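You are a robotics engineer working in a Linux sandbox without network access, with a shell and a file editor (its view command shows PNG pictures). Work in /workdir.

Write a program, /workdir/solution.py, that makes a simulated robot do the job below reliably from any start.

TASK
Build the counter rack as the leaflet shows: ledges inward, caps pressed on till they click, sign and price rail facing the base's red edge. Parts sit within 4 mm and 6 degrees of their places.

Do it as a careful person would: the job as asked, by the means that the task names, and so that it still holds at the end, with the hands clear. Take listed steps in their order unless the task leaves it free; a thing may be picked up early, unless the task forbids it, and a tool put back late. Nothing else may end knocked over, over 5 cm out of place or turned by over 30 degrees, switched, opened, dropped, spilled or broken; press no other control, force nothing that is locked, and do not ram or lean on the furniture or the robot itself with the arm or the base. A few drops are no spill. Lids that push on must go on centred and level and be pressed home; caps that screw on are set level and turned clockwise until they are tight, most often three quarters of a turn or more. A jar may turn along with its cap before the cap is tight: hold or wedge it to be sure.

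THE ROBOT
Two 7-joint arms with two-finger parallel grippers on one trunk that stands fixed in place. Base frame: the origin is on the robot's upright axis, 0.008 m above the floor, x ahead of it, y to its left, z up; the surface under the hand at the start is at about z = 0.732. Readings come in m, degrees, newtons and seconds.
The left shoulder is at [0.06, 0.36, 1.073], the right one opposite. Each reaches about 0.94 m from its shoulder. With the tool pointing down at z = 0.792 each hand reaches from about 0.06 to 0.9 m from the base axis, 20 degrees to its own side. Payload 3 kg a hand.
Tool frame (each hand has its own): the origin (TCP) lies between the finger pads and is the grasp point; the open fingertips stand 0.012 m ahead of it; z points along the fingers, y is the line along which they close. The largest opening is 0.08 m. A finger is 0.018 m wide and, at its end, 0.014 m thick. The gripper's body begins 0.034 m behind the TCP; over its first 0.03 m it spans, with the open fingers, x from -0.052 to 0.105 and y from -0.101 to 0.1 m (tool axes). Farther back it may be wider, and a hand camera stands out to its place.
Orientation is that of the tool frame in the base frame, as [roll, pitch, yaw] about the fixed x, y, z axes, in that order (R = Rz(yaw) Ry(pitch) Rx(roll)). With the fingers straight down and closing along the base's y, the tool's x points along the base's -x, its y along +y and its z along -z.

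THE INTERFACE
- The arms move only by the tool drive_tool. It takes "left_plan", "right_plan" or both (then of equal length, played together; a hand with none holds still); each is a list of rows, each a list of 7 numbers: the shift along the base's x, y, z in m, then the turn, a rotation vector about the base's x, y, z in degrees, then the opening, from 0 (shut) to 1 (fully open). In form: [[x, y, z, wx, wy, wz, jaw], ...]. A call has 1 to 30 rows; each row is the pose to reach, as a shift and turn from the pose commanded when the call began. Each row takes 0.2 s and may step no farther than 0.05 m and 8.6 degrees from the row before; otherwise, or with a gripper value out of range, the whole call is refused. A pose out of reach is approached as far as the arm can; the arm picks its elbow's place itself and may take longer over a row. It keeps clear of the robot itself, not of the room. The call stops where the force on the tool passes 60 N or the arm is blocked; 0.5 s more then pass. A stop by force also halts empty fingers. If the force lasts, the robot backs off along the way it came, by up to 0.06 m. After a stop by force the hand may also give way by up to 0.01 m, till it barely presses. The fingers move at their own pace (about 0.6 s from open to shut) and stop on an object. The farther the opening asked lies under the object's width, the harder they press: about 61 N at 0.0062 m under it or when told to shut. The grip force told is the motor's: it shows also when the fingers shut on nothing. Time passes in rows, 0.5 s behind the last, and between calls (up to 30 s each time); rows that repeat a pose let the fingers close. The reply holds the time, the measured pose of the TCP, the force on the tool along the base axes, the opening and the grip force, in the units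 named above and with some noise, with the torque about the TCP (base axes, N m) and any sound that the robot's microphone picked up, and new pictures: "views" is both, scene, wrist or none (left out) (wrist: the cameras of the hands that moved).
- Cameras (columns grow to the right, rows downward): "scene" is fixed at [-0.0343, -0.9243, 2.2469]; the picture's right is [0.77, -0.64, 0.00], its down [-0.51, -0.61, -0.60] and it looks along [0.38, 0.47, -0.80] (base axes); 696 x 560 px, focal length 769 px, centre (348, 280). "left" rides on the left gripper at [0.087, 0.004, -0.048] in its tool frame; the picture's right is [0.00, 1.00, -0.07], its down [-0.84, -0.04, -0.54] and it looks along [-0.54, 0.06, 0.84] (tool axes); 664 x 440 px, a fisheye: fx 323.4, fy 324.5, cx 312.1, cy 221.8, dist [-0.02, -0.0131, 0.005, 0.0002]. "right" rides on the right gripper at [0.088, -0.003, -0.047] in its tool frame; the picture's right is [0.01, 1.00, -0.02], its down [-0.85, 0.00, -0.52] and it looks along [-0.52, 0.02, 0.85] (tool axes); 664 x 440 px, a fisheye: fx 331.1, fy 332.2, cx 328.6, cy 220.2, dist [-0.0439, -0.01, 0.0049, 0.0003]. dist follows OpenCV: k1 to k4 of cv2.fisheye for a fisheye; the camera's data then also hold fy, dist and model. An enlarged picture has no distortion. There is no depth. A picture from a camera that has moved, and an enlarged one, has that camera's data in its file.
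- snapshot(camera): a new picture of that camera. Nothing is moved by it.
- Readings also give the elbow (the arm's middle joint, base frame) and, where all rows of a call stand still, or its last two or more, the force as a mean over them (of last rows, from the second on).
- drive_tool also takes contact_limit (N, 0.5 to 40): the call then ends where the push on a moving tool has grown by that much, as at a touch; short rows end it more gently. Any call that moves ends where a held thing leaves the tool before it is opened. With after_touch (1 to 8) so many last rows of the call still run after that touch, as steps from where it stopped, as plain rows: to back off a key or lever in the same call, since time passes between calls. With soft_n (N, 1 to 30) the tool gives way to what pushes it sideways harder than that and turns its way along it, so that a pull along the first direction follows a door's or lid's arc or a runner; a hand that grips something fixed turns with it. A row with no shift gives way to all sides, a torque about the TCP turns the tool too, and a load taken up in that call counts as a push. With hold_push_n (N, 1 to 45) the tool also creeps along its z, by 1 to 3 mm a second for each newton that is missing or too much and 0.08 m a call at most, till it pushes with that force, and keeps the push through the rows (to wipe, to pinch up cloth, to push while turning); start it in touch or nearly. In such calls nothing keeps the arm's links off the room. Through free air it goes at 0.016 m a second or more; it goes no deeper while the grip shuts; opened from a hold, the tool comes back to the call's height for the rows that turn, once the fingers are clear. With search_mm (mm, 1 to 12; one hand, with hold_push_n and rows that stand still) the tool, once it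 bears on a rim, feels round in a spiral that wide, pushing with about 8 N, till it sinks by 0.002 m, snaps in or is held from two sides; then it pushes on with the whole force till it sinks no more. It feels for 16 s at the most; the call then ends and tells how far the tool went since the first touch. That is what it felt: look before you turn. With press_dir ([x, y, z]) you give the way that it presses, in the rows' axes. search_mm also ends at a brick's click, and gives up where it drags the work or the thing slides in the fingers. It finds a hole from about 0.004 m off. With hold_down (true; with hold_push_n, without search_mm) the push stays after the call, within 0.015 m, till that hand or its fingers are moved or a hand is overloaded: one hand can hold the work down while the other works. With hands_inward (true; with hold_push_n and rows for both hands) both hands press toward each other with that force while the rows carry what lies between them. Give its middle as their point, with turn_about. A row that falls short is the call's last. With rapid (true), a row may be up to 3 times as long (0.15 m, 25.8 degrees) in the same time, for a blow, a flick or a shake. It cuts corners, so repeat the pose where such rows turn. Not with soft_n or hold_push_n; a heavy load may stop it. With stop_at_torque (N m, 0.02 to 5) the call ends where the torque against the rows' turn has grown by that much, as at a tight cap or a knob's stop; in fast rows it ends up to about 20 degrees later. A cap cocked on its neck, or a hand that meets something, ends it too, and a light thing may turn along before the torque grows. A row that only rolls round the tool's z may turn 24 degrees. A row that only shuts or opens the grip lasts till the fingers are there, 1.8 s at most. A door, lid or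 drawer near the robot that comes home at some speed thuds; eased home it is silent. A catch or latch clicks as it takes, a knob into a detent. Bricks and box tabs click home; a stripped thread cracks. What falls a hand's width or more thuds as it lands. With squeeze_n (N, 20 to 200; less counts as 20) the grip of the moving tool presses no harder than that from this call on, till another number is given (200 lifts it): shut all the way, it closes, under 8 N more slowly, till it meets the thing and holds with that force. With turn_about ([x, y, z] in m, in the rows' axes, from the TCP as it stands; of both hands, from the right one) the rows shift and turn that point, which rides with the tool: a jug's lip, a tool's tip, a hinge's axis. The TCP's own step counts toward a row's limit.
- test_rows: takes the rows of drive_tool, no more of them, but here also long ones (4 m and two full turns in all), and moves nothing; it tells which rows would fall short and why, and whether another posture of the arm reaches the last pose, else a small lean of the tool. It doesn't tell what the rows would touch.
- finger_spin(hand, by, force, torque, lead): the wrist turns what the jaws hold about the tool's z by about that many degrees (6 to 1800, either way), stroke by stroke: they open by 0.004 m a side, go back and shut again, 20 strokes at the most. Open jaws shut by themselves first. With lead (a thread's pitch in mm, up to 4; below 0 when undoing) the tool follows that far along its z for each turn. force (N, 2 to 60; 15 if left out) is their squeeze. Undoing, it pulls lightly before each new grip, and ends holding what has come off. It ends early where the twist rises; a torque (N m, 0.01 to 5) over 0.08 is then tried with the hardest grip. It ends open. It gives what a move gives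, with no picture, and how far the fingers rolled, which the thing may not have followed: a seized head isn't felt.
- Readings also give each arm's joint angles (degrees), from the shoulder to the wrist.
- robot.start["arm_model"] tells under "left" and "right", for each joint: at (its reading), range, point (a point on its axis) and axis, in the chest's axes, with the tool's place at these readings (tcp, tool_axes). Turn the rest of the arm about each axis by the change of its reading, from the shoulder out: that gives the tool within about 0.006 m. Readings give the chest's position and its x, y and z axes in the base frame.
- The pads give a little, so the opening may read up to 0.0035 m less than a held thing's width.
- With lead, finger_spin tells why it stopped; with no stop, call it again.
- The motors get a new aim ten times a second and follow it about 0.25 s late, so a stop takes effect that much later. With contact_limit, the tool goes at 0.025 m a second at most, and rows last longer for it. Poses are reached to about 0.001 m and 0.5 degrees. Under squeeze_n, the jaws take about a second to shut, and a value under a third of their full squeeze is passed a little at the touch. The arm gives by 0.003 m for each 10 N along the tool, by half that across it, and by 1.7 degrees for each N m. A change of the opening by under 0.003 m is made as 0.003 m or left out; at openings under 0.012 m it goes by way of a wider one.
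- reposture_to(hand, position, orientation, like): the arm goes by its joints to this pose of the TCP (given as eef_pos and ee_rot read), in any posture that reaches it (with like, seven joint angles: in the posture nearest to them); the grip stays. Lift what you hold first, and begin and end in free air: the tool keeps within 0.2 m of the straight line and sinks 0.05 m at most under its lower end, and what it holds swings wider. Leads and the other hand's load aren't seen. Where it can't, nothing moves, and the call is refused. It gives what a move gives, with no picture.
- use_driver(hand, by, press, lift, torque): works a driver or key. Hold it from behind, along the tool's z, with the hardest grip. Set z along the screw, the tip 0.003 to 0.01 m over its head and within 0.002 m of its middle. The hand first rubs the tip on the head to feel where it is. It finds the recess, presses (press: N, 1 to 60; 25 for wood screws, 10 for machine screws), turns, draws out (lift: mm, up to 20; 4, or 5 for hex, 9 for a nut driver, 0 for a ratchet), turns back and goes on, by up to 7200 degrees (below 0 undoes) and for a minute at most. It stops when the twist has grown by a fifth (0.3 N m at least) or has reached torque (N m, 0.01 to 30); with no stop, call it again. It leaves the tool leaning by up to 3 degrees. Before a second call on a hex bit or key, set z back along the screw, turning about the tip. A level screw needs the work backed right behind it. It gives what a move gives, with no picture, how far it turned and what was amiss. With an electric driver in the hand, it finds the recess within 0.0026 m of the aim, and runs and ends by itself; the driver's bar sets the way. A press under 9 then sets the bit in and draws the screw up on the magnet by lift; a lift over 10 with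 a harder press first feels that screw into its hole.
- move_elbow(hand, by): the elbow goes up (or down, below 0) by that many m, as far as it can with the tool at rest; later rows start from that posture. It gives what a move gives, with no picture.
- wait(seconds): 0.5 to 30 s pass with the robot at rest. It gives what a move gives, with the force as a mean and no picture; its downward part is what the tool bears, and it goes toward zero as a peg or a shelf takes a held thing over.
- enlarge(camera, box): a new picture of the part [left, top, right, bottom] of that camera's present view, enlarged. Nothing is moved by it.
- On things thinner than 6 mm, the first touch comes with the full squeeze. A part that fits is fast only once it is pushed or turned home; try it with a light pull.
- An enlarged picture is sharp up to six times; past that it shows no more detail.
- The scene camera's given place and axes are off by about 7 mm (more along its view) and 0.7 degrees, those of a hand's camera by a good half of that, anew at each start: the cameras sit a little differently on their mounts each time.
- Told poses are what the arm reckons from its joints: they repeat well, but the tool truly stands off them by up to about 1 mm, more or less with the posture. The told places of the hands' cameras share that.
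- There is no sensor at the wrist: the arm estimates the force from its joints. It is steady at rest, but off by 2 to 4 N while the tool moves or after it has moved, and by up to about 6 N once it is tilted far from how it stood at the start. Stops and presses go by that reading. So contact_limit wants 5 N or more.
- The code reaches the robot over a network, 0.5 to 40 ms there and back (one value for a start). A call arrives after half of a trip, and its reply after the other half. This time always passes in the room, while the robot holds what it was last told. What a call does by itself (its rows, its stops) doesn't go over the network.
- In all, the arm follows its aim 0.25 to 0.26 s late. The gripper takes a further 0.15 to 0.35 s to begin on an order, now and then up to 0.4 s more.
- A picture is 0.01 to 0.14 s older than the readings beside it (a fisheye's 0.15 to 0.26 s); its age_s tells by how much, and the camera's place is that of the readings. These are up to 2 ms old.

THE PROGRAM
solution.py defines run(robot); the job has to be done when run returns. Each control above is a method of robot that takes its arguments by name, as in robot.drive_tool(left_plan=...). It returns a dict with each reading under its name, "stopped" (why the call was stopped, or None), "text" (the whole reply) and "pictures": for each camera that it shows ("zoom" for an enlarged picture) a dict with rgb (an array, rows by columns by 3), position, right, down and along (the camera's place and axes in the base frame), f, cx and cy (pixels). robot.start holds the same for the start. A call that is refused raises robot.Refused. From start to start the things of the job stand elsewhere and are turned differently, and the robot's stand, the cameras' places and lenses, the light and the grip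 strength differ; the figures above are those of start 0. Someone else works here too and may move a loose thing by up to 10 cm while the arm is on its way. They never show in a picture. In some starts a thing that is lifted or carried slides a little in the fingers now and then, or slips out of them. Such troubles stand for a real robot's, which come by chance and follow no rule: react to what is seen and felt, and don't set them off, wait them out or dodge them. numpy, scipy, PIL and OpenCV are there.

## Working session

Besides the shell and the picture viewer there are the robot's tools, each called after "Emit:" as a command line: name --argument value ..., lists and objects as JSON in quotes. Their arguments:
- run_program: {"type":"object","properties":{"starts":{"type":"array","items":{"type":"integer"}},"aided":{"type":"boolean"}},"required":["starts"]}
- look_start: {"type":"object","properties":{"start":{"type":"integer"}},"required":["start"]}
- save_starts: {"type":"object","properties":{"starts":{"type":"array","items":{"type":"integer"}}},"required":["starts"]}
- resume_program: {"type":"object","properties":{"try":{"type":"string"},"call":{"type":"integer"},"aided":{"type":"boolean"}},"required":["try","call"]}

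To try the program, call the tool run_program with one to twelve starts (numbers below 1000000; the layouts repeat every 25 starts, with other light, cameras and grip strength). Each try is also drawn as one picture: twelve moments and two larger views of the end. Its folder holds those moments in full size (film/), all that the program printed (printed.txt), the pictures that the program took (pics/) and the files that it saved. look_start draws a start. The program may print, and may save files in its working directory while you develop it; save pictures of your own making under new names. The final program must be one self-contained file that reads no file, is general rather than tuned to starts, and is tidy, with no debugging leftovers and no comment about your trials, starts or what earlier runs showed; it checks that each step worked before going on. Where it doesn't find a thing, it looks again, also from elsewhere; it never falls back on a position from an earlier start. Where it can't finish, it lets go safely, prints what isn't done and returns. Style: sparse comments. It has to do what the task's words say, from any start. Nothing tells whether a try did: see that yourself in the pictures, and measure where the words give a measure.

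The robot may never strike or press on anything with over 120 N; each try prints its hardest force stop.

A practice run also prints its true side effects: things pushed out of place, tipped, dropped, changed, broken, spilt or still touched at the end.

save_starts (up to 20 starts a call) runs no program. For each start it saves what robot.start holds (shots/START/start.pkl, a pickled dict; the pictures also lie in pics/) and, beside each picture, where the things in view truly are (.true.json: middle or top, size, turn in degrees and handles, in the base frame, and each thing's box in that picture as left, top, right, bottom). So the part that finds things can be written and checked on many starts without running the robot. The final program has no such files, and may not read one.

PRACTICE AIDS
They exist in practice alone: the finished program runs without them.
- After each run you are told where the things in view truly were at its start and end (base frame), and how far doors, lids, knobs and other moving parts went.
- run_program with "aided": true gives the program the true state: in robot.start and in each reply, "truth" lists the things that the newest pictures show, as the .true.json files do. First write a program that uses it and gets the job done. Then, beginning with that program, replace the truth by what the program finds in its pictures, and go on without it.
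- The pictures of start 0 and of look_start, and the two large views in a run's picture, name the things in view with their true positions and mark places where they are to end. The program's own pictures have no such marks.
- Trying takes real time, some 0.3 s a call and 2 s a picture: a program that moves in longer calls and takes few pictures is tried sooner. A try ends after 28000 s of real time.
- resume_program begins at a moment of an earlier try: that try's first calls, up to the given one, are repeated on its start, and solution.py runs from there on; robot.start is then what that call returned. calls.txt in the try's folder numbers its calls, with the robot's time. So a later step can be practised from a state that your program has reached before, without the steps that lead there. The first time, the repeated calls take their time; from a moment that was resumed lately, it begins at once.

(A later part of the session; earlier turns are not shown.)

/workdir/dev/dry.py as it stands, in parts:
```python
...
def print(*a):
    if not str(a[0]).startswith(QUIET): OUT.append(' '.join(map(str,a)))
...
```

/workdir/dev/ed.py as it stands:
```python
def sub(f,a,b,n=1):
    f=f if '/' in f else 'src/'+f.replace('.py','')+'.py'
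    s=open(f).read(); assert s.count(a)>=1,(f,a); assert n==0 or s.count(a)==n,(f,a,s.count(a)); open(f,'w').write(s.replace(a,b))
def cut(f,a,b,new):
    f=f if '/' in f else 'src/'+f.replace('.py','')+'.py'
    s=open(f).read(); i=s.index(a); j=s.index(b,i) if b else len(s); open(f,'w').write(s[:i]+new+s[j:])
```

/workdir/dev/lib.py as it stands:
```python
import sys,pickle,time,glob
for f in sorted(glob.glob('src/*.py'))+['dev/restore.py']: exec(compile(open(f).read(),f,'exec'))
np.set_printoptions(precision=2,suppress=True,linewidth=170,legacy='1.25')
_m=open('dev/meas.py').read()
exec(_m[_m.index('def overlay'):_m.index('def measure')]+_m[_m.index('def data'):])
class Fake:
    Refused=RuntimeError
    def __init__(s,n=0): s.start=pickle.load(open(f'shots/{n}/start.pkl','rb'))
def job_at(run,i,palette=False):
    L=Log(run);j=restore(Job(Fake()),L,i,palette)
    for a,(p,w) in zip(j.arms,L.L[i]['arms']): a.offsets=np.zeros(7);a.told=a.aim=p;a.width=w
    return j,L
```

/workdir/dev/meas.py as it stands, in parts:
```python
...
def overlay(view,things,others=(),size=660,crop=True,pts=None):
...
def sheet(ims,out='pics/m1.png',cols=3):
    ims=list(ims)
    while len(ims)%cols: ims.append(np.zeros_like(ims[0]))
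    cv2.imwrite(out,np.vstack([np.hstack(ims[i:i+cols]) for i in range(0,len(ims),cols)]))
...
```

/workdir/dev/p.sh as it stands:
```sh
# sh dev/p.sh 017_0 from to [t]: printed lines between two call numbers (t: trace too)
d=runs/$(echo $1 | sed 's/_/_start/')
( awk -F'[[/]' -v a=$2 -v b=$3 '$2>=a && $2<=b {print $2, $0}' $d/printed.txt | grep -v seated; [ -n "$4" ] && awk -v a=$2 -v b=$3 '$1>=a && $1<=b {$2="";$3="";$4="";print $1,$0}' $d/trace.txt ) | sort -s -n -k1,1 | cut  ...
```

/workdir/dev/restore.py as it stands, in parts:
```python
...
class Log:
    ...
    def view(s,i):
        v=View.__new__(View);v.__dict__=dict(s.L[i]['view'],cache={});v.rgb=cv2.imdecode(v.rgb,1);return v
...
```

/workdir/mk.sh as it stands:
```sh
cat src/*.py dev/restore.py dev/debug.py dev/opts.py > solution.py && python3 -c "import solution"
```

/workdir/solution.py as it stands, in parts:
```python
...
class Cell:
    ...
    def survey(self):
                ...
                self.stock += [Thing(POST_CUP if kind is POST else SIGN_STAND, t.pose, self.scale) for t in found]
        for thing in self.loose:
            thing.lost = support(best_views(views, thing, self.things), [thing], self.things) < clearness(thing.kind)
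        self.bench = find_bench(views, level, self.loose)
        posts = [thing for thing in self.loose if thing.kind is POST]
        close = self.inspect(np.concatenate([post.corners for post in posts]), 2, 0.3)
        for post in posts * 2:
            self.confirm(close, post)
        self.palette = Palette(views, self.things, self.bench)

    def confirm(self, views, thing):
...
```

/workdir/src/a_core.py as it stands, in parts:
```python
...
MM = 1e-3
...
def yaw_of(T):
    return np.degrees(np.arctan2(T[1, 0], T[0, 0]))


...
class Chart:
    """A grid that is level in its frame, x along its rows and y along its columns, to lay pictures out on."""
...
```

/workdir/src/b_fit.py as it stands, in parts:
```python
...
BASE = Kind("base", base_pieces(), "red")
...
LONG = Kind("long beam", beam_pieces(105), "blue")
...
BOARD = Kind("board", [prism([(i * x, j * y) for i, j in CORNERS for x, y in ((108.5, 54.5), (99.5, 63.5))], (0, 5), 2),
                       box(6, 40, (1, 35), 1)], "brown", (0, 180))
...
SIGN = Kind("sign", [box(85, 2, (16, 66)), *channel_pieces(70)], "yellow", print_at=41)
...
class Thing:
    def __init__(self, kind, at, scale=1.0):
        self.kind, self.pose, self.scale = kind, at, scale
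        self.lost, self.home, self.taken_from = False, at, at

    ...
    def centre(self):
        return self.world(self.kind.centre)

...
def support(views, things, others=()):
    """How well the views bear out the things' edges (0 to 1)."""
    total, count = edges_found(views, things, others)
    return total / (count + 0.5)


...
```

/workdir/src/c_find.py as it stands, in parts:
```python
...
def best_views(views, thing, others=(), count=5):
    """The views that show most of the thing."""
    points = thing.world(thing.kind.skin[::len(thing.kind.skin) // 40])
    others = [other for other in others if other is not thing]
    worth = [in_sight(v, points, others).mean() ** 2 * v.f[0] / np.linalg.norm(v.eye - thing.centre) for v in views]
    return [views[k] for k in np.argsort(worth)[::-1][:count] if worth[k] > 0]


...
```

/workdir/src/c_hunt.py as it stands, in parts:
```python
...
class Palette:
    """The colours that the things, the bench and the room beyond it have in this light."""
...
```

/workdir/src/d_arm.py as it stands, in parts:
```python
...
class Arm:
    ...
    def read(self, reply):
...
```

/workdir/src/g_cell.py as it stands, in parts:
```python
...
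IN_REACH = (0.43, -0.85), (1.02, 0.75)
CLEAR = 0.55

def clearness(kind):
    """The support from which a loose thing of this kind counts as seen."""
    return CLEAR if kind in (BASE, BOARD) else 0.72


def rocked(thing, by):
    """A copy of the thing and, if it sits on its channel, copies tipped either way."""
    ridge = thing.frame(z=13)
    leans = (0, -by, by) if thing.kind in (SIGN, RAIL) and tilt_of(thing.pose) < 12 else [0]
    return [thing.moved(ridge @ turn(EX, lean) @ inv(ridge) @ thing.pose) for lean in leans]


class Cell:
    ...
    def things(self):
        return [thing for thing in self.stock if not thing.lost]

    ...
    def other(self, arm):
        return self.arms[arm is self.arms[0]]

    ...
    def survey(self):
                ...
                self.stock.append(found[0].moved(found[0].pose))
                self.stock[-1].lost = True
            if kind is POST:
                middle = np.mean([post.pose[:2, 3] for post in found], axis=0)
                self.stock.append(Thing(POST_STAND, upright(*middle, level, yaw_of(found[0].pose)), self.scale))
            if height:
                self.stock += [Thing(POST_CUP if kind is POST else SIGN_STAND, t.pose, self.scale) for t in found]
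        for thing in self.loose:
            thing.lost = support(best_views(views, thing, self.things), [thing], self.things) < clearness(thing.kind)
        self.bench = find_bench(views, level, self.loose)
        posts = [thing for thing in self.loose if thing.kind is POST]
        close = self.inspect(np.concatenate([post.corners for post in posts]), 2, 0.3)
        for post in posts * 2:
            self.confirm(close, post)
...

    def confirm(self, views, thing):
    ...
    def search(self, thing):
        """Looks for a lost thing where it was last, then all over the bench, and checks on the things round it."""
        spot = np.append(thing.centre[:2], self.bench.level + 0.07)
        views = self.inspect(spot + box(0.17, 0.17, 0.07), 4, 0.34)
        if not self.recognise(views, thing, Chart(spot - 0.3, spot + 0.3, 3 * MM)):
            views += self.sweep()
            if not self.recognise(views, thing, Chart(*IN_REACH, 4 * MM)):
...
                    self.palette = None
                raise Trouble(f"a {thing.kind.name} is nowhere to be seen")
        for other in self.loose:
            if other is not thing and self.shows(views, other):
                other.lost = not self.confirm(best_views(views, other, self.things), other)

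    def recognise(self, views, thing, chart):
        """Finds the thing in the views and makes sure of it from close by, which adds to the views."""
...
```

```bash
cd /workdir && cat dev/surv.py; grep -h "located sign\|located price\|located base" runs/03[3-9]_*/printed.txt runs/04*/printed.txt | awk '{print $3,$NF}' | sort | awk '{a[$1]=a[$1]" "$2} END{for(k in a) print k,a[k]}'; sh dev/p.sh 043_308 70 330 | grep -v "track\|confirm post\|grip\|width" | cut -c1-140
```

```text
# python3 dev/surv.py run... : offline survey on logged sweeps, compared with truth
exec(open('dev/lib.py').read())
import io,os
NAMES={'shelf board':BOARD,'yellow header sign':SIGN,'green price rail':RAIL,'counter rack base':BASE,'long beam':LONG,'short beam':SHORT,'rack post':POST}
def sweep_of(L):
    n=next((i for i,e in enumerate(L.L) if 'sweep' not in e['by'] or (i and e['view']['hand']=='left' and L.L[i-1]['view']['hand']=='right')),len(L.L))
    V=[L.view(i) for i in range(n)]
    for v in V: v.correct(np.eye(4))
    return V
def truth_of(L):
    T=[]
    for c,ts in sorted(L.truth.items()):
        if c>80: break
        for t in (ts['things'] if isinstance(ts,dict) else ts):
            if t['name'] in NAMES and not any(t['name']==u['name'] and np.allclose(t['centre'],u['centre'],atol=.004) for u in T): T.append(t)
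    return T
def offline(run):
    L=Log(run);V=sweep_of(L);j=Job(Fake());j.sweep=lambda:V;j.inspect=lambda p,*a:best_views(V,next(t for t in j.loose if t.kind is POST),count=3)
    t0=time.process_time();out=io.StringIO()
    try:
        with contextlib.redirect_stdout(out): j.survey()
        err=''
    except Trouble as e: err=str(e)
    miss=[]
    for t in truth_of(L):
        d=min([np.linalg.norm((u.corners.min(0)+u.corners.max(0))[:2]/2-t['centre'][:2]) for u in j.things if u.kind is NAMES[t['name']]],default=1)
        if d>.007: miss.append((t['name'],round(d*1e3)))
    print(run,'%.0fs'%(time.process_time()-t0),err,'scale %.3f'%j.scale,'lost',[t.kind.name for t in j.lost],'miss',miss if not err else len(miss),'bench',j.bench.sides[:,2].round(3),' '.join(l.split()[1][:2]+l.split()[-1][1:] for l in out.getvalue().split('\n') if 'located' in l and float(l.split()[-1])<.8),flush=True)
    if not err and not j.lost and not miss: pickle.dump(dict(poses=[v.pose for v in V],level=j.bench.level,things=[(t.kind.name,t.pose,t.scale,len(t.kind.skin)) for t in j.things]),open(f'data/surv_{run}.pkl','wb'))
    return j,V,L
def cached(run):
    D=pickle.load(open(f'data/surv_{run}.pkl','rb'));V=sweep_of(Log(run))
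    for v,T in zip(V,D['poses']): v.pose,v.eye=T,T[:3,3]
    return V,[Thing(kind_of(n,k),T,c) for n,T,c,k in D['things']],D['level']
if __name__=='__main__' and 'surv' in sys.argv[0]:
    for r in sys.argv[1:]: offline(r)
base  0.46 0.47 0.48 0.5 0.51 0.51 0.52 0.52 0.52 0.53 0.53 0.54 0.55 0.55 0.55 0.56 0.57 0.57 0.57 0.58 0.58 0.58 0.59 0.59 0.6 0.6 0.61 0.61 0.61 0.61 0.62 0.62 0.63 0.63 0.64 0.64 0.65 0.65 0.65 0.75 0.77 0.78 0.79 0.84 0.85 0.86 0.86 0.87 0.88
price  0.33 0.39 0.43 0.45 0.49 0.74 0.76 0.78 0.79 0.79 0.8 0.8 0.81 0.81 0.82 0.82 0.82 0.83 0.84 0.85 0.85 0.85 0.86 0.87 0.87 0.87 0.88 0.88 0.88 0.89 0.89 0.89 0.89 0.9 0.9 0.91 0.92 0.92 0.92 0.93 0.93 0.94 0.94 0.95 0.95 0.95 0.96 0.97 0.97 0.97 0.97 0.97 0.97 0.98
sign  0.64 0.76 0.77 0.82 0.82 0.83 0.83 0.86 0.86 0.86 0.86 0.86 0.87 0.88 0.88 0.89 0.89 0.89 0.89 0.89 0.9 0.9 0.9 0.9 0.9 0.91 0.91 0.91 0.92 0.92 0.92 0.92 0.92 0.92 0.93 0.94 0.94 0.94 0.94 0.94 0.95 0.95 0.96 0.96 0.96 0.97 0.97 0.98 0.99
[70/20]    located base 0.88 [ 0.7  -0.03] 0.51
[70/20]    located board 0.34 [0.66 0.19] 0.87
[70/20]    located board 0.33 [0.69 0.37] 0.92
[70/20]    located post 0.54 [ 0.76 -0.43] 0.78
[70/20]    located post 0.53 [ 0.82 -0.45] 0.74
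[70/20]    located post 0.36 [0.96 0.18] 0.33
[70/20]    located post 0.33 [0.89 0.02] 0.43
[70/20]    located post 0.32 [ 0.74 -0.48] 0.79
[70/20]    located post 0.32 [ 0.99 -0.13] 0.44
[70/20]    located post 0.31 [0.88 0.01] 0.37
[70/20]    located post 0.31 [0.55 0.67] 0.36
[70/20]    located post 0.3 [1.01 0.13] 0.66
[70/20]    located post 0.3 [0.51 0.68] 0.28
[70/20]    located long beam 0.86 [ 0.56 -0.34] 0.98
[70/20]    located long beam 0.84 [ 0.64 -0.06] 0.95
[70/20]    located long beam 0.8 [ 0.62 -0.33] 0.9
[70/20]    located long beam 0.75 [ 0.56 -0.07] 0.91
[70/20]    located short beam 0.81 [ 0.76 -0.33] 0.87
[70/20]    located short beam 0.79 [ 0.75 -0.19] 0.94
[70/20]    located short beam 0.78 [ 0.77 -0.25] 0.94
[70/20]    located short beam 0.25 [0.9  0.24] 0.8
[70/20]    located board 0.32 [0.66 0.19] 0.9
[70/20]    located board 0.31 [0.69 0.37] 0.93
[70/20]    located cap 0.83 [ 0.67 -0.34] 0.98
[70/20]    located cap 0.81 [ 0.71 -0.36] 0.98
[70/20]    located cap 0.77 [ 0.67 -0.28] 0.98
[70/20]    located cap 0.75 [ 0.6  -0.19] 0.98
[70/20]    located price rail 0.78 [0.87 0.22] 0.94
[70/20]    located sign 0.82 [0.91 0.23] 0.97
[94/26]    hunt post 0.71 -0.34 [0.99 0.09 0.8 ] 131 low -0.4
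[103/29]    hunt post 0.62 -0.29 [0.99 0.08 0.79] 130 low -4.0
[171/49]    hunt post 0.90 0.31 [ 0.8  -0.5   0.83] 0 low 11.1
[181/52]    hunt post 0.85 0.50 [ 0.8  -0.5   0.83] 0 low 11.1
[181/52]    confirm long beam 0.91 [0.13 0.04] 0.02
[181/52]    confirm long beam 0.9 [-0.05 -0.1 ] 0.0
[181/52]    confirm long beam 0.92 [ 0.09 -0.1 ] 0.02
[181/52]    confirm long beam 0.92 [-0.02 -0.25] 0.01
[181/52]    confirm short beam 0.89 [ 0.06 -0.14] 0.0
[181/52]    confirm short beam 0.89 [ 0.08 -0.2 ] 0.01
[181/52]    confirm short beam 0.92 [-0.06  0.1 ] 0.06
[181/52]    confirm board 0.93 [-0.08  0.12] 0.01
[181/52]    confirm board 0.91 [ 0.09 -0.11] 0.04
[181/52]    confirm cap 0.98 [0.04 0.01] 0.06
[181/52]    confirm cap 0.98 [0.07 0.03] 0.27
[181/52]    confirm cap 0.98 [-0.05 -0.16] 0.06
[181/52]    confirm cap 0.99 [-0.06 -0.17] 0.06
[181/52]    confirm price rail 0.96 [-0.08 -0.12] 0.09
[181/52]    confirm sign 0.96 [-0.03  0.19] 0.14
[196/56]    hunt short beam 0.69 -1.02 [0.86 0.05 0.88] 17 low 132.2
[267/76]    hunt short beam 0.93 0.44 [ 0.89 -0.31  0.75] 1 low 0.0
[279/79]    hunt short beam 0.95 0.40 [ 0.89 -0.31  0.75] 0 low -0.2
[279/79]    confirm long beam 0.96 [-0.06 -0.04] 0.03
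[279/79]    confirm long beam 0.93 [0.04 0.04] 0.0
[279/79]    confirm long beam 0.87 [-0.03 -0.1 ] 0.01
[279/79]    confirm long beam 0.92 [-0.03  0.14] 0.0
[279/79]    confirm short beam 0.94 [-0.16  0.1 ] 0.05
[279/79]    confirm short beam 0.91 [-0.22  0.16] 0.1
[279/79]    confirm short beam 0.94 [ 0.08 -0.16] 0.08
[279/79]    confirm board 0.91 [0.07 0.  ] 0.02
[279/79]    confirm board 0.91 [ 0.12 -0.07] 0.0
[279/79]    confirm cap 0.98 [-0.06 -0.  ] 0.11
[279/79]    confirm cap 0.98 [-0.08  0.02] 0.1
[279/79]    confirm cap 0.97 [0.03 0.09] 0.0
[279/79]    confirm cap 0.98 [-0.    0.07] 0.04
[279/79]    confirm price rail 0.9 [-0.04  0.28] 0.05
[279/79]    confirm sign 0.97 [-0.08  0.03] 0.12
[279/79] base [ 0.78 -0.03] [array([ 0.66, -0.03]), array([ 0.66, -0.03])] 0.0
[279/79] take long beam right [ 0.56 -0.07  0.75] 0 [22.56  0.   20.16] [ 0.  0. -1.]
[285/80]    jogged 0.65 0.69 [-0.1  -0.11]
[285/80]    confirm long beam 0.65 [-0.11  0.17] 0.0
[285/80] Setback: a long beam is not where it was
[301/84]    hunt long beam 0.93 0.41 [ 0.56 -0.06  0.75] 0 low -0.6
[312/87]    hunt long beam 0.94 0.56 [ 0.56 -0.06  0.75] 0 low 0.3
[312/87]    confirm long beam 0.92 [0.12 0.05] 0.03
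[312/87]    confirm long beam 0.89 [-0.04 -0.05] 0.0
[312/87]    confirm long beam 0.87 [0.04 0.26] 0.09
[312/87]    confirm short beam 0.92 [-0.17 -0.02] 0.14
[312/87]    confirm short beam 0.88 [-0.25 -0.05] 0.02
[312/87]    confirm short beam 0.86 [-0.69 -0.32] 0.39
[312/87]    confirm board 0.95 [ 0.18 -0.79] 0.5
[312/87]    confirm board 0.85 [-0.37  0.07] 0.23
[312/87]    confirm cap 0.96 [ 0.03 -0.02] 0.14
[312/87]    confirm cap 0.95 [-0.12 -0.4 ] 0.19
[312/87]    confirm cap 0.97 [-0.04  0.  ] 0.08
[312/87]    confirm cap 0.97 [-0.08  0.04] 0.48
[318/89]    rack 0.85 [-0.28 -0.11] 0.02
[318/89] base [ 0.78 -0.03] [array([ 0.66, -0.03]), array([ 0.66, -0.03])] 0.0
[318/89] take long beam right [ 0.56 -0.06  0.75] 0 [45.12  0.   20.16] [ 0.  0. -1.]
[322/90]    jogged 0.73 0.73 [-0.14 -0.34]
[322/90]    confirm long beam 0.73 [-0.15 -0.33] 0.03
[326/90] set down long beam [ 0.69 -0.42] 0
```

```bash
cd /workdir && export OMP_NUM_THREADS=1; python3 - <<'E'
exec(open('dev/ed.py').read())
sub('g_cell','''        self.palette = Palette(views, self.things, self.bench)
''','''        clear = {thing.kind for thing in self.things}
        self.palette = Palette(views, self.things + [thing for thing in self.lost if thing.kind not in clear], self.bench)
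''')
sub('g_cell','''            if not self.recognise(views, thing, Chart(*IN_REACH, 4 * MM)):
''','''            if not self.recognise(views, thing, Chart(*IN_REACH, 4 * MM)):
                if all(other.taken_from is other.home for other in self.stock):
                    self.palette = None
''')
E
cat > dev/t307.py <<'E'
exec(open('dev/lib.py').read())
ims=[]
L=Log('043_308')
for i in (79,89):
    T=L.things(i);t=min([t for t in T if t.kind is LONG],key=lambda t:np.linalg.norm(t.centre[:2]-(.56,-.06)));ims.append(overlay(L.view(i),[t],T,660,crop=False))
L=Log('043_312');T=L.things(22);n,P,Q=L.L[22]['lost'][0];t=Thing(SIGN,P,T[0].scale);print(L.L[22]['lost'],t.centre,yaw_of(P))
V=best_views([L.view(i) for i in range(20)],t,T)
print([support([v],[t],T) for v in V])
ims+=[overlay(v,[t],T,660) for v in V[:2]]
sheet(ims,cols=2)
E
python3 dev/t307.py; sh dev/p.sh 043_311 700 860 | grep -v "track\|confirm" | cut -c1-150;  sh dev/p.sh 043_308 790 850 | grep -v "track\|confirm" | cut -c1-150
```

```text
[('sign', array([[-0.21,  0.98,  0.  ,  0.9 ],
       [-0.98, -0.21,  0.  ,  0.26],
       [ 0.  ,  0.  ,  1.  ,  0.76],
       [ 0.  ,  0.  ,  0.  ,  1.  ]]), array([[-0.21,  0.98,  0.  ,  0.9 ],
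       [-0.98, -0.21,  0.  ,  0.26],
       [ 0.  ,  0.  ,  1.  ,  0.76],
       [ 0.  ,  0.  ,  0.  ,  1.  ]]))] [0.9  0.26 0.79] -102.35202731898805
[0.6434102987889471, 0.5406311323656464, 0.5998647648688378, 0.6113427371445601, 0.7104559883085763]
[709/151]    grip 0.87 [0.92 0.76] [0.2  0.13 0.42] [-0.11  1.57  0.11]
[711/151]    leg 0 [0.13 0.22 0.53] [ 0.06 -0.01  0.03] [ 0.2 -1.4  0.5]
[714/153]    grip 0.84 [0.93 0.68] [-0.22 -0.2   0.21] [ 0.05  2.72 -0.08]
[716/153]    leg 1 [-0.46  0.04  0.77] [-0.    0.13  0.07] [-0.7 -1.3  0.6]
[732/153]    pressed False [-6.7 -3.6 55.6] 0.8313293761845753
[734/153] Setback: the cap 3 jams
[756/157]    rack 0.74 [ 1.8  -0.18] 1.02
[756/157] mount cap 1 right
[765/159]    grip 0.85 [0.94 0.7 ] [ 0.91  0.14 -0.48] [-0.03 -2.34  0.  ]
[767/159]    leg 0 [-0.35  0.1   0.95] [-0.07 -0.19 -0.13] [-0.8 -2.5  0.9]
[770/161]    grip 0.79 [0.94 0.59] [-0.36  0.02  0.29] [-0.03 -0.04 -0.02]
[772/161]    leg 1 [-0.02  0.22  0.56] [ 0.02 -0.17 -0.07] [-0.3 -1.8  0.7]
[778/161]   HEARD ['heard: snap']
[778/161]    pressed True [-3.4 -2.4 27.4] 1.1417561106342733
[784/163]    costs [[0.0, 0.2, 0.0], [0.0, 0.2, 0.0], [0.0, 0.2, 0.0]]
[784/163] take cap right [ 0.67 -0.44  0.76] 0 [ 0.61  0.   15.57] [-0.09  0.   -1.  ]
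[794/164]    width 23.2 23.5
[795/164] mount cap 3 right
[803/166]    grip 0.81 [0.94 0.59] [-0.06  0.04 -0.02] [-0.04 -0.67  0.08]
[805/166]    leg 0 [-0.72  0.24 -0.2 ] [ 0.13 -0.18 -0.02] [-1.1 -0.6  1.5]
[808/168]    grip 0.78 [0.86 0.63] [-0.32 -0.1   0.08] [ 0.03 -0.06  0.01]
[810/168]    leg 1 [-0.27 -0.32  0.59] [ 0.16  0.   -0.31] [-1.5 -1.6  1.2]
[819/168]   HEARD ['heard: snap']
[819/168]    pressed True [-4.6 -2.6 30.5] 0.9098275600950556
[825/170]    costs [[0.0, 0.0], [0.0, 0.0]]
[825/170] take cap right [ 0.69 -0.37  0.76] 0 [ 0.   0.  15.6] [ 0.  0. -1.]
[835/171]    width 0.0 23.5
[837/171] Setback: the fingers missed a cap
[857/175]    hunt cap 0.98 0.24 [ 0.66 -0.42  0.76] 2 low -0.9
[792/187]    width 4.2 4.7
[793/187] mount upper left beam right
[803/189]    grip 0.84 [0.82 0.84] [0.04 0.04 0.4 ] [-0.24  0.15  0.03]
[807/189]    leg 0 [0.11 0.14 0.32] [-0.35 -0.31 -0.02] [1.1 0.9 0.7]
[810/191]    grip 0.80 [0.76 0.83] [-0.02 -0.1   0.1 ] [ 0.   -0.18 -0.01]
[812/191]    leg 1 [-0.23  0.19  0.48] [-0.25 -0.09  0.02] [1.7 0.3 1.6]
[817/193]    costs [[1.7]]
[817/193] take short beam right [ 0.89 -0.31  0.75] 0 [-27.54   0.    27.57] [ 0.17  0.   -0.98]
[825/194]    width 3.8 4.7
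[826/194] Setback: the right arm stopped on its way (out of reach)
[844/198]    rack 0.68 [ 0.28 -0.85] 0.0
[844/198] mount upper right beam right
[850/200]    grip 0.91 [0.88 0.9 ] [-0.46  0.01  0.82] [-0.    1.88 -0.05]
```

View /workdir/pics/m1.png

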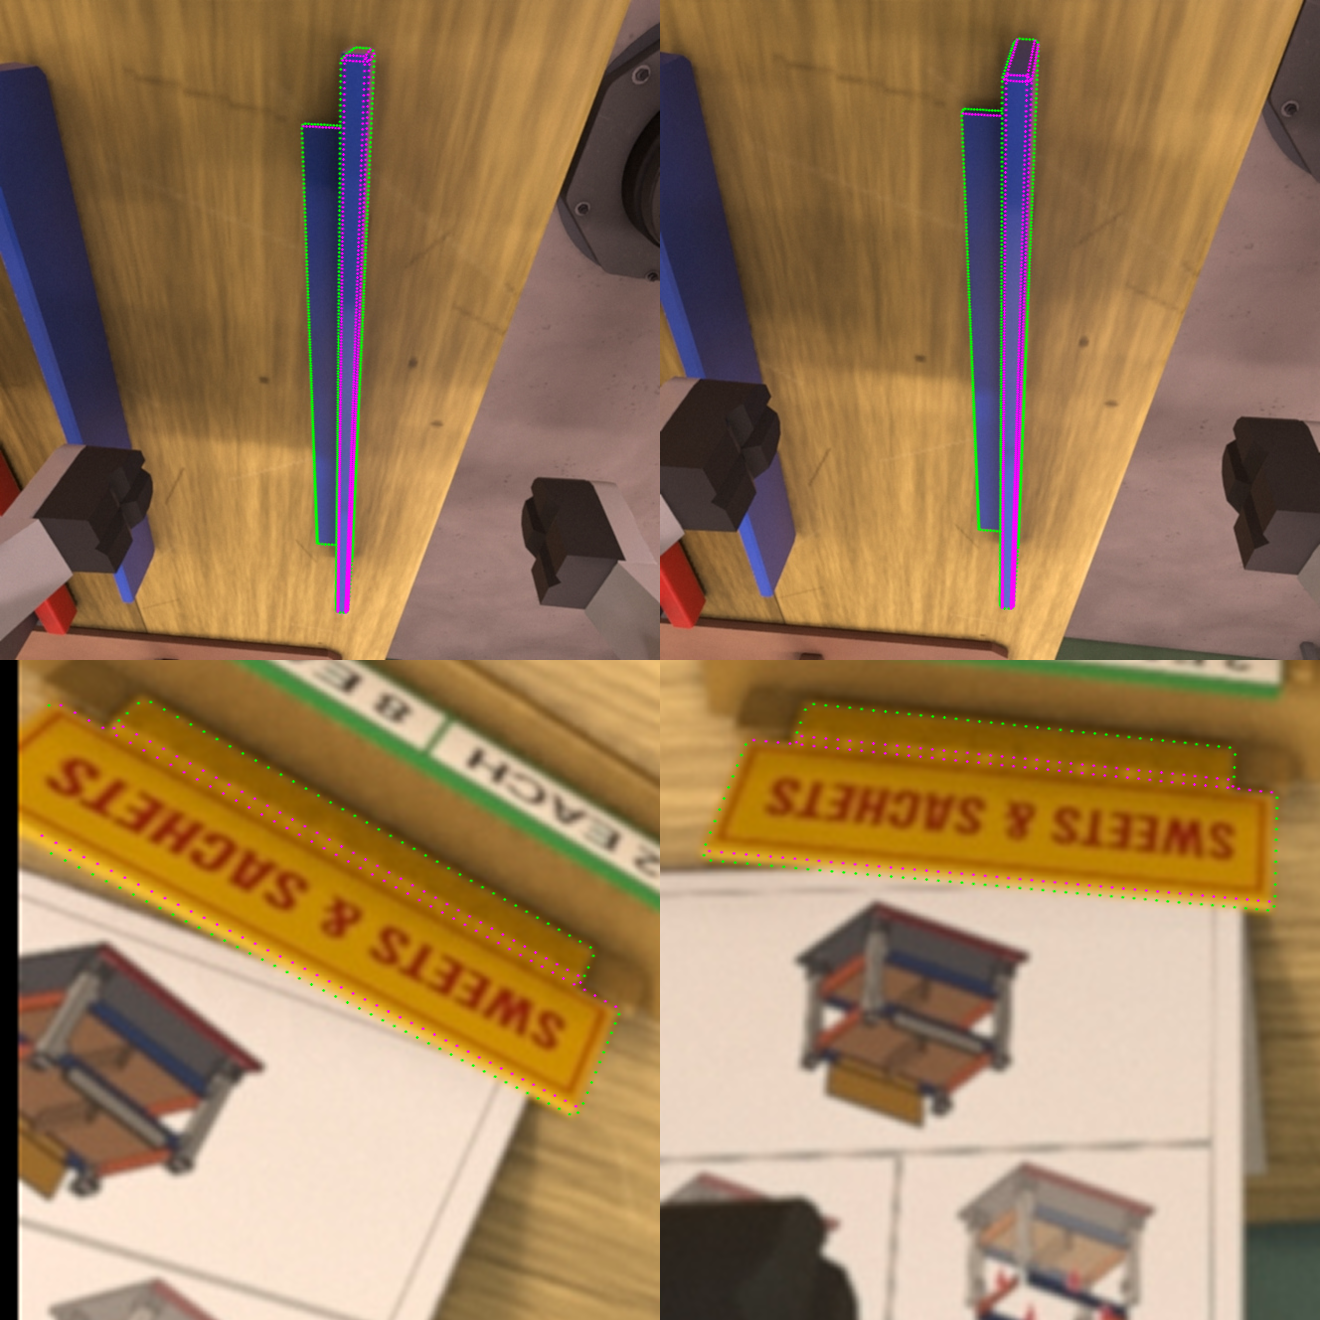

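```bash
cd /workdir && export OMP_NUM_THREADS=1; grep -n "clear = \|other.home\|credit" src/*.py; python3 - <<'E'
exec(open('dev/ed.py').read())
sub('b_fit','self.lost, self.home, self.taken_from = False, at, at','self.lost, self.credit, self.home, self.taken_from = False, 0.0, at, at')
cut('g_cell','def clearness(kind):','def rocked','''def clearness(thing):
    """The support from which a loose thing counts as seen; less for one that has been doubted wrongly."""
    return (CLEAR if thing.kind in (BASE, BOARD) else 0.72) - thing.credit


''')
sub('g_cell','clearness(thing.kind)','clearness(thing)',0)
sub('g_cell','''        if worth < (CLEAR + clearness(thing)) / 2:
''','''        stayed = np.abs(seen.corners - thing.corners).max() < 3 * MM
        thing.credit = min(thing.credit + 0.06, 0.18) if stayed else 0.0
        if worth < (CLEAR + clearness(thing)) / 2:
''')
E
grep -n "clearness" src/*.py dev/*.py | cut -c1-170; sh mk.sh
```

```text
src/a_core.py:204:        clear = view.inside(uv, 0) & ~behind_hand(view, view.eye + view.rays(uv))
src/g_cell.py:190:        clear = {thing.kind for thing in self.things}
src/g_cell.py:225:                if all(other.taken_from is other.home for other in self.stock):
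src/g_cell.py:15:def clearness(thing):
src/g_cell.py:184:            thing.lost = support(best_views(views, thing, self.things), [thing], self.things) < clearness(thing)
src/g_cell.py:207:        if worth < clearness(thing):
src/g_cell.py:249:        if worth < (CLEAR + clearness(thing)) / 2:
```

Emit:
run_program --starts '[312,313,314,315,316,317,318]'

```text
start 312: the program ran to its end; ended at 1782 s after 1172 calls; force stops 0; side effects: none; picture: runs/044_start312/film.png
truly, at the start (base frame, m): shelf board middle [0.696, 0.385, 0.756], turned -9.0 degrees; yellow header sign middle [0.902, 0.257, 0.789], turned -103.0 degrees; green price rail middle [0.854, 0.267, 0.769], turned -103.0 degrees; shelf board middle [0.684, 0.225, 0.756], turned -4.0 degrees; counter rack base middle [0.76, -0.014, 0.759], turned -81.0 degrees; long beam middle [0.628, -0.05, 0.75], turned -90.0 degrees; long beam middle [0.587, -0.004, 0.75], turned -89.0 degrees; short beam middle [0.778, -0.187, 0.75], turned 10.0 degrees; short beam middle [0.812, -0.254, 0.75], turned 7.0 degrees; short beam middle [0.826, -0.288, 0.75], turned 5.0 degrees; long beam middle [0.627, -0.325, 0.75], turned -81.0 degrees; long beam middle [0.57, -0.347, 0.75], turned -87.0 degrees; short beam middle [0.815, -0.343, 0.75], turned 13.0 degrees; rack post middle [0.92, -0.372, 0.836], turned 101.0 degrees; rack post middle [0.869, -0.384, 0.836], turned 14.0 degrees; rack post middle [0.944, -0.427, 0.836], turned 14.0 degrees
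truly, at the end (base frame, m): shelf board middle [0.655, -0.02, 0.817], turned -81.0 degrees; yellow header sign middle [0.721, -0.01, 0.931], turned -81.0 degrees; green price rail middle [0.588, -0.031, 0.911], turned -81.0 degrees; shelf board middle [0.654, -0.021, 0.906], turned 99.0 degrees; counter rack base middle [0.654, -0.02, 0.759], turned -81.0 degrees; long beam middle [0.717, -0.011, 0.809], turned 99.0 degrees; long beam middle [0.592, -0.03, 0.898], turned -81.0 degrees; short beam middle [0.638, 0.086, 0.809], turned -171.0 degrees; short beam middle [0.672, -0.126, 0.898], turned 9.0 degrees; short beam middle [0.671, -0.126, 0.809], turned 9.0 degrees; long beam middle [0.592, -0.03, 0.809], turned -81.0 degrees; long beam middle [0.717, -0.01, 0.898], turned 99.0 degrees; short beam middle [0.638, 0.086, 0.898], turned -171.0 degrees; rack post middle [0.701, 0.097, 0.835], turned -171.0 degrees; rack post middle [0.608, -0.137, 0.835], turned 9.0 degrees; rack post middle [0.735, -0.117, 0.836], turned 99.0 degrees
                                                                                                                                                                                                                                                                                                                                                                                                                                                                                                                                                                                                                                                                                                                                                                                                                                                                                                                                                                                                                                                                                                                                                                                                                                                                                                                                                                                              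                                                                                                                                                                                                                                                                                                                                                                                                                                                                                                                                                                                                                                                                                                                                                                                                                                                                                                                                                                                                                                                                                                                                                                           
real 1888 cpu 214 mem 400

start 313: the program ran to its end; ended at 1553 s after 1027 calls; force stops 0; side effects: none; picture: runs/044_start313/film.png
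truly, at the start (base frame, m): shelf board middle [0.666, 0.407, 0.764], turned -2.0 degrees; yellow header sign middle [0.887, 0.263, 0.796], turned 95.0 degrees; green price rail middle [0.84, 0.259, 0.777], turned -85.0 degrees; shelf board middle [0.654, 0.226, 0.764], turned -19.0 degrees; counter rack base middle [0.746, -0.04, 0.768], turned -95.0 degrees; long beam middle [0.637, 0.001, 0.759], turned -95.0 degrees; long beam middle [0.557, 0.01, 0.759], turned -89.0 degrees; short beam middle [0.775, -0.216, 0.759], turned 9.0 degrees; short beam middle [0.813, -0.254, 0.759], turned -1.0 degrees; short beam middle [0.807, -0.288, 0.759], turned -1.0 degrees; long beam middle [0.609, -0.343, 0.759], turned -93.0 degrees; long beam middle [0.559, -0.255, 0.759], turned -101.0 degrees; short beam middle [0.833, -0.34, 0.759], turned -8.0 degrees; rack post middle [0.838, -0.446, 0.84], turned 89.0 degrees; rack post middle [0.787, -0.445, 0.84], turned -1.0 degrees; rack post middle [0.846, -0.502, 0.84], turned -1.0 degrees
truly, at the end (base frame, m): shelf board middle [0.668, -0.025, 0.906], turned -95.0 degrees; yellow header sign middle [0.731, -0.031, 0.93], turned -95.0 degrees; green price rail middle [0.605, -0.02, 0.911], turned -95.0 degrees; shelf board middle [0.668, -0.025, 0.823], turned -95.0 degrees; counter rack base middle [0.668, -0.026, 0.768], turned -95.0 degrees; long beam middle [0.609, -0.021, 0.815], turned -95.0 degrees; long beam middle [0.609, -0.021, 0.899], turned -95.0 degrees; short beam middle [0.677, 0.076, 0.899], turned 175.0 degrees; short beam middle [0.66, -0.126, 0.899], turned -5.0 degrees; short beam middle [0.678, 0.076, 0.815], turned 175.0 degrees; long beam middle [0.728, -0.031, 0.815], turned 85.0 degrees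; long beam middle [0.728, -0.03, 0.899], turned 85.0 degrees; short beam middle [0.66, -0.127, 0.815], turned -5.0 degrees; rack post middle [0.617, 0.081, 0.84], turned -95.0 degrees; rack post middle [0.6, -0.122, 0.84], turned -5.0 degrees; rack post middle [0.72, -0.132, 0.84], turned 85.0 degrees
                                                                                                                                                                                                                                                                                                                                                                                                                                                                                                                                                                                                                                                                                                                                                                                                                                                                                                                                                                                                                                                                                                                                                                                                                                                                                                                                                                                                                                                                                                                                                                                                                                                                                                                                                                                                                                                                                                                                                                                                                                                                                                                                                                                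                                                                                                                                                                                                                                                                                                                                                                                         
real 1662 cpu 194 mem 433

start 314: the program ran to its end; ended at 1608 s after 1100 calls; force stops 0; side effects: none; picture: runs/044_start314/film.png
truly, at the start (base frame, m): shelf board middle [0.62, 0.502, 0.751], turned 20.0 degrees; yellow header sign middle [0.863, 0.39, 0.784], turned -99.0 degrees; green price rail middle [0.814, 0.398, 0.764], turned -99.0 degrees; shelf board middle [0.632, 0.331, 0.751], turned 8.0 degrees; counter rack base middle [0.79, 0.101, 0.754], turned -83.0 degrees; long beam middle [0.65, 0.05, 0.745], turned -84.0 degrees; long beam middle [0.566, 0.086, 0.745], turned -98.0 degrees; short beam middle [0.793, -0.072, 0.745], turned 13.0 degrees; short beam middle [0.814, -0.112, 0.745], turned 13.0 degrees; short beam middle [0.834, -0.167, 0.745], turned 0.0 degrees; long beam middle [0.67, -0.177, 0.745], turned -76.0 degrees; long beam middle [0.608, -0.229, 0.745], turned -67.0 degrees; short beam middle [0.801, -0.219, 0.745], turned 6.0 degrees; rack post middle [0.912, -0.266, 0.832], turned 80.0 degrees; rack post middle [0.858, -0.257, 0.832], turned -10.0 degrees; rack post middle [0.911, -0.327, 0.832], turned -10.0 degrees
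truly, at the end (base frame, m): shelf board middle [0.629, 0.031, 0.813], turned 97.0 degrees; yellow header sign middle [0.698, 0.039, 0.929], turned -83.0 degrees; green price rail middle [0.562, 0.023, 0.909], turned -83.0 degrees; shelf board middle [0.629, 0.031, 0.904], turned 97.0 degrees; counter rack base middle [0.63, 0.031, 0.754], turned -83.0 degrees; long beam middle [0.567, 0.023, 0.895], turned -83.0 degrees; long beam middle [0.566, 0.023, 0.805], turned -83.0 degrees; short beam middle [0.643, -0.078, 0.805], turned 7.0 degrees; short beam middle [0.617, 0.139, 0.805], turned -173.0 degrees; short beam middle [0.643, -0.078, 0.895], turned 7.0 degrees; long beam middle [0.694, 0.038, 0.805], turned 97.0 degrees; long beam middle [0.694, 0.039, 0.895], turned 97.0 degrees; short beam middle [0.618, 0.139, 0.895], turned -173.0 degrees; rack post middle [0.683, 0.148, 0.832], turned -173.0 degrees; rack post middle [0.708, -0.071, 0.832], turned 97.0 degrees; rack post middle [0.553, 0.133, 0.832], turned -83.0 degrees
                                                                                                                                                                                                                                                                                                                                                                                                                                                                                                                                                                                                                                                                                                                                                                                                                                                                                                                                                                                                                                                                                                                                                                                                                                                                                                                                                                                                  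                                                                                                                                                                                                                                                                                                                                                                                                                                                                                                                                                                                                                                                                                                                                                                                                                                                                                                                                                                                                                                                                                                                                                                       
real 1797 cpu 162 mem 432

start 315: the program ran to its end; ended at 638 s after 402 calls; force stops 0; side effects: none; picture: runs/044_start315/film.png
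truly, at the start (base frame, m): shelf board middle [0.717, 0.386, 0.754], turned -4.0 degrees; yellow header sign middle [0.934, 0.215, 0.788], turned -109.0 degrees; green price rail middle [0.885, 0.232, 0.767], turned 71.0 degrees; shelf board middle [0.697, 0.188, 0.754], turned -9.0 degrees; counter rack base middle [0.773, -0.055, 0.757], turned -99.0 degrees; long beam middle [0.615, -0.066, 0.748], turned -78.0 degrees; long beam middle [0.542, -0.073, 0.748], turned -95.0 degrees; short beam middle [0.798, -0.232, 0.748], turned -13.0 degrees; short beam middle [0.786, -0.27, 0.748], turned -10.0 degrees; short beam middle [0.8, -0.322, 0.748], turned 8.0 degrees; long beam middle [0.624, -0.347, 0.748], turned -85.0 degrees; long beam middle [0.557, -0.354, 0.748], turned -83.0 degrees; short beam middle [0.821, -0.368, 0.748], turned -2.0 degrees; rack post middle [0.841, -0.448, 0.837], turned 89.0 degrees; rack post middle [0.786, -0.447, 0.837], turned -1.0 degrees; rack post middle [0.851, -0.51, 0.837], turned -3.0 degrees
truly, at the end (base frame, m): shelf board middle [0.717, 0.386, 0.754], turned -4.0 degrees; yellow header sign middle [0.934, 0.215, 0.788], turned -109.0 degrees; green price rail middle [0.885, 0.232, 0.767], turned 71.0 degrees; shelf board middle [0.697, 0.188, 0.754], turned -9.0 degrees; counter rack base middle [0.773, -0.055, 0.757], turned -99.0 degrees; long beam middle [0.615, -0.066, 0.748], turned -78.0 degrees; long beam middle [0.542, -0.073, 0.748], turned -95.0 degrees; short beam middle [0.798, -0.232, 0.748], turned -13.0 degrees; short beam middle [0.786, -0.27, 0.748], turned -10.0 degrees; short beam middle [0.8, -0.322, 0.748], turned 8.0 degrees; long beam middle [0.624, -0.347, 0.748], turned -85.0 degrees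; long beam middle [0.557, -0.354, 0.748], turned -83.0 degrees; short beam middle [0.821, -0.368, 0.748], turned -2.0 degrees; rack post middle [0.841, -0.448, 0.837], turned 89.0 degrees; rack post middle [0.786, -0.447, 0.837], turned -1.0 degrees; rack post middle [0.851, -0.51, 0.837], turned -3.0 degrees
                                                                                                                                                                                                                                                                                                                                                                                                                                                                                                                                                                                                                                                                                                                                                                                                                                                                                                                                                                                                                                                                                                                                                                                                                                                                                                                                                                                                                                                                                                                                                                                                                                                                                                                                                                                                                                                                                                                                                                                                                                                                                                                                                                        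                                                                                                                                                                                                                                                                                                                                                                                                  
real 654 cpu 123 mem 406

start 316: the program ran to its end; ended at 1352 s after 962 calls; force stops 0; side effects: none; picture: runs/044_start316/film.png
truly, at the start (base frame, m): shelf board middle [0.635, 0.491, 0.759], turned 0.0 degrees; yellow header sign middle [0.898, 0.381, 0.792], turned -102.0 degrees; green price rail middle [0.851, 0.39, 0.772], turned 78.0 degrees; shelf board middle [0.642, 0.305, 0.759], turned -3.0 degrees; counter rack base middle [0.762, 0.062, 0.763], turned -80.0 degrees; long beam middle [0.613, 0.045, 0.754], turned -88.0 degrees; long beam middle [0.548, 0.112, 0.754], turned -77.0 degrees; short beam middle [0.776, -0.112, 0.754], turned -3.0 degrees; short beam middle [0.802, -0.153, 0.754], turned 12.0 degrees; short beam middle [0.814, -0.187, 0.754], turned 15.0 degrees; long beam middle [0.643, -0.292, 0.754], turned -74.0 degrees; long beam middle [0.579, -0.202, 0.754], turned -87.0 degrees; short beam middle [0.84, -0.235, 0.754], turned 4.0 degrees; rack post middle [0.838, -0.286, 0.837], turned 104.0 degrees; rack post middle [0.787, -0.299, 0.837], turned 14.0 degrees; rack post middle [0.862, -0.34, 0.837], turned 14.0 degrees
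truly, at the end (base frame, m): shelf board middle [0.63, 0.055, 0.819], turned 100.0 degrees; yellow header sign middle [0.694, 0.067, 0.93], turned -79.0 degrees; green price rail middle [0.565, 0.043, 0.911], turned -80.0 degrees; shelf board middle [0.63, 0.055, 0.906], turned -80.0 degrees; counter rack base middle [0.629, 0.055, 0.763], turned -79.0 degrees; long beam middle [0.691, 0.066, 0.811], turned 101.0 degrees; long beam middle [0.569, 0.044, 0.811], turned -79.0 degrees; short beam middle [0.611, 0.159, 0.812], turned -169.0 degrees; short beam middle [0.649, -0.047, 0.898], turned 10.0 degrees; short beam middle [0.649, -0.048, 0.812], turned 10.0 degrees; long beam middle [0.69, 0.066, 0.898], turned 101.0 degrees; long beam middle [0.569, 0.044, 0.898], turned -79.0 degrees; short beam middle [0.61, 0.158, 0.898], turned -170.0 degrees; rack post middle [0.549, 0.148, 0.837], turned -79.0 degrees; rack post middle [0.588, -0.06, 0.837], turned 11.0 degrees; rack post middle [0.711, -0.037, 0.837], turned 101.0 degrees
                                                                                                                                                                                                                                                                                                                                                                                                                                                                                                                                                                                                                                                                                                                                                                                                                                                                                                                                                                                                                                                                                                                                                                                                                                                                                                                                                                                                 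                                                                                                                                                                                                                                                                                                                                                                                                                                                                                                                                                                                                                                                                                                                                                                                                                                                                                                                                                                                                                                                                                                                                                                        
real 1443 cpu 126 mem 436

start 317: the program ran to its end; ended at 1358 s after 967 calls; force stops 0; side effects: none; picture: runs/044_start317/film.png
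truly, at the start (base frame, m): shelf board middle [0.654, 0.478, 0.767], turned 27.0 degrees; yellow header sign middle [0.878, 0.334, 0.8], turned -103.0 degrees; green price rail middle [0.829, 0.345, 0.78], turned -103.0 degrees; shelf board middle [0.658, 0.282, 0.767], turned 11.0 degrees; counter rack base middle [0.768, 0.056, 0.77], turned -82.0 degrees; long beam middle [0.629, 0.018, 0.761], turned -90.0 degrees; long beam middle [0.563, 0.046, 0.761], turned -88.0 degrees; short beam middle [0.813, -0.131, 0.761], turned -10.0 degrees; short beam middle [0.834, -0.173, 0.761], turned -10.0 degrees; short beam middle [0.835, -0.238, 0.761], turned -9.0 degrees; long beam middle [0.638, -0.224, 0.761], turned -90.0 degrees; long beam middle [0.582, -0.23, 0.761], turned -92.0 degrees; short beam middle [0.839, -0.275, 0.761], turned -5.0 degrees; rack post middle [0.85, -0.342, 0.848], turned 73.0 degrees; rack post middle [0.801, -0.322, 0.848], turned -22.0 degrees; rack post middle [0.837, -0.402, 0.848], turned -23.0 degrees
truly, at the end (base frame, m): shelf board middle [0.654, 0.039, 0.829], turned 97.0 degrees; yellow header sign middle [0.722, 0.048, 0.944], turned -82.0 degrees; green price rail middle [0.586, 0.03, 0.924], turned -82.0 degrees; shelf board middle [0.654, 0.039, 0.919], turned 98.0 degrees; counter rack base middle [0.654, 0.039, 0.77], turned -82.0 degrees; long beam middle [0.718, 0.048, 0.821], turned 98.0 degrees; long beam middle [0.718, 0.048, 0.911], turned 98.0 degrees; short beam middle [0.669, -0.069, 0.911], turned 8.0 degrees; short beam middle [0.64, 0.147, 0.821], turned -172.0 degrees; short beam middle [0.64, 0.147, 0.911], turned -172.0 degrees; long beam middle [0.591, 0.03, 0.911], turned -82.0 degrees; long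 beam middle [0.591, 0.031, 0.821], turned -82.0 degrees; short beam middle [0.669, -0.069, 0.821], turned 8.0 degrees; rack post middle [0.734, -0.061, 0.848], turned 98.0 degrees; rack post middle [0.605, -0.078, 0.848], turned 8.0 degrees; rack post middle [0.575, 0.139, 0.848], turned -82.0 degrees
                                                                                                                                                                                                                                                                                                                                                                                                                                                                                                                                                                                                                                                                                                                                                                                                                                                                                                                                                                                                                                                                                                                                                                                                                                                                                                                                                                                                                                                                                                                                                                                                                                                                                                                                                                                                                                                                                                                                                                                                                                                                                                                                                                                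                                                                                                                                                                                                                                                                                                                                                                                         
real 1496 cpu 135 mem 417

start 318: the program ran to its end; ended at 3253 s after 1395 calls; force stops 0; side effects: none; picture: runs/044_start318/film.png
truly, at the start (base frame, m): shelf board middle [0.625, 0.489, 0.752], turned 10.0 degrees; yellow header sign middle [0.863, 0.348, 0.785], turned -89.0 degrees; green price rail middle [0.815, 0.347, 0.765], turned -89.0 degrees; shelf board middle [0.641, 0.259, 0.752], turned 8.0 degrees; counter rack base middle [0.751, 0.04, 0.756], turned -74.0 degrees; long beam middle [0.597, -0.023, 0.747], turned -107.0 degrees; long beam middle [0.551, 0.019, 0.747], turned -90.0 degrees; short beam middle [0.83, -0.111, 0.747], turned 5.0 degrees; short beam middle [0.812, -0.179, 0.747], turned 7.0 degrees; short beam middle [0.816, -0.21, 0.747], turned 10.0 degrees; long beam middle [0.645, -0.276, 0.747], turned -99.0 degrees; long beam middle [0.57, -0.283, 0.747], turned -93.0 degrees; short beam middle [0.774, -0.254, 0.747], turned 8.0 degrees; rack post middle [0.86, -0.297, 0.831], turned 91.0 degrees; rack post middle [0.808, -0.297, 0.831], turned 1.0 degrees; rack post middle [0.871, -0.355, 0.831], turned -1.0 degrees
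truly, at the end (base frame, m): shelf board middle [0.625, 0.489, 0.752], turned 10.0 degrees; yellow header sign middle [0.863, 0.348, 0.785], turned -89.0 degrees; green price rail middle [0.815, 0.347, 0.765], turned -89.0 degrees; shelf board middle [0.654, -0.02, 0.813], turned 106.0 degrees; counter rack base middle [0.655, -0.02, 0.756], turned -74.0 degrees; long beam middle [0.661, -0.39, 0.747], turned -165.0 degrees; long beam middle [0.715, -0.003, 0.805], turned 106.0 degrees; short beam middle [0.684, -0.122, 0.805], turned 16.0 degrees; short beam middle [0.694, -0.401, 0.743], turned 15.0 degrees; short beam middle [0.625, 0.082, 0.892], turned -164.0 degrees; long beam middle [0.596, -0.038, 0.805], turned -74.0 degrees; long beam middle [0.57, -0.283, 0.747], turned -93.0 degrees; short beam middle [0.626, 0.082, 0.805], turned -164.0 degrees; rack post middle [0.686, 0.1, 0.831], turned -164.0 degrees; rack post middle [0.624, -0.14, 0.831], turned 16.0 degrees; rack post middle [0.565, 0.065, 0.831], turned -74.0 degrees
                                                                                                                                                                                                                                                                                                                                                                                                                                                                                                                                                                                                                                                                                                                                                                                                                                                                                                                                                                                                                                                                                                                                                                                                                                                                                                                                                                                            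                                                                                                                                                                                                                                                                                                                                                                                                                                                                                                                                                                                                                                                                                                                                                                                                                                                                                                                                                                                                                                                                                                                                                                            
real 3662 cpu 1393 mem 432
```

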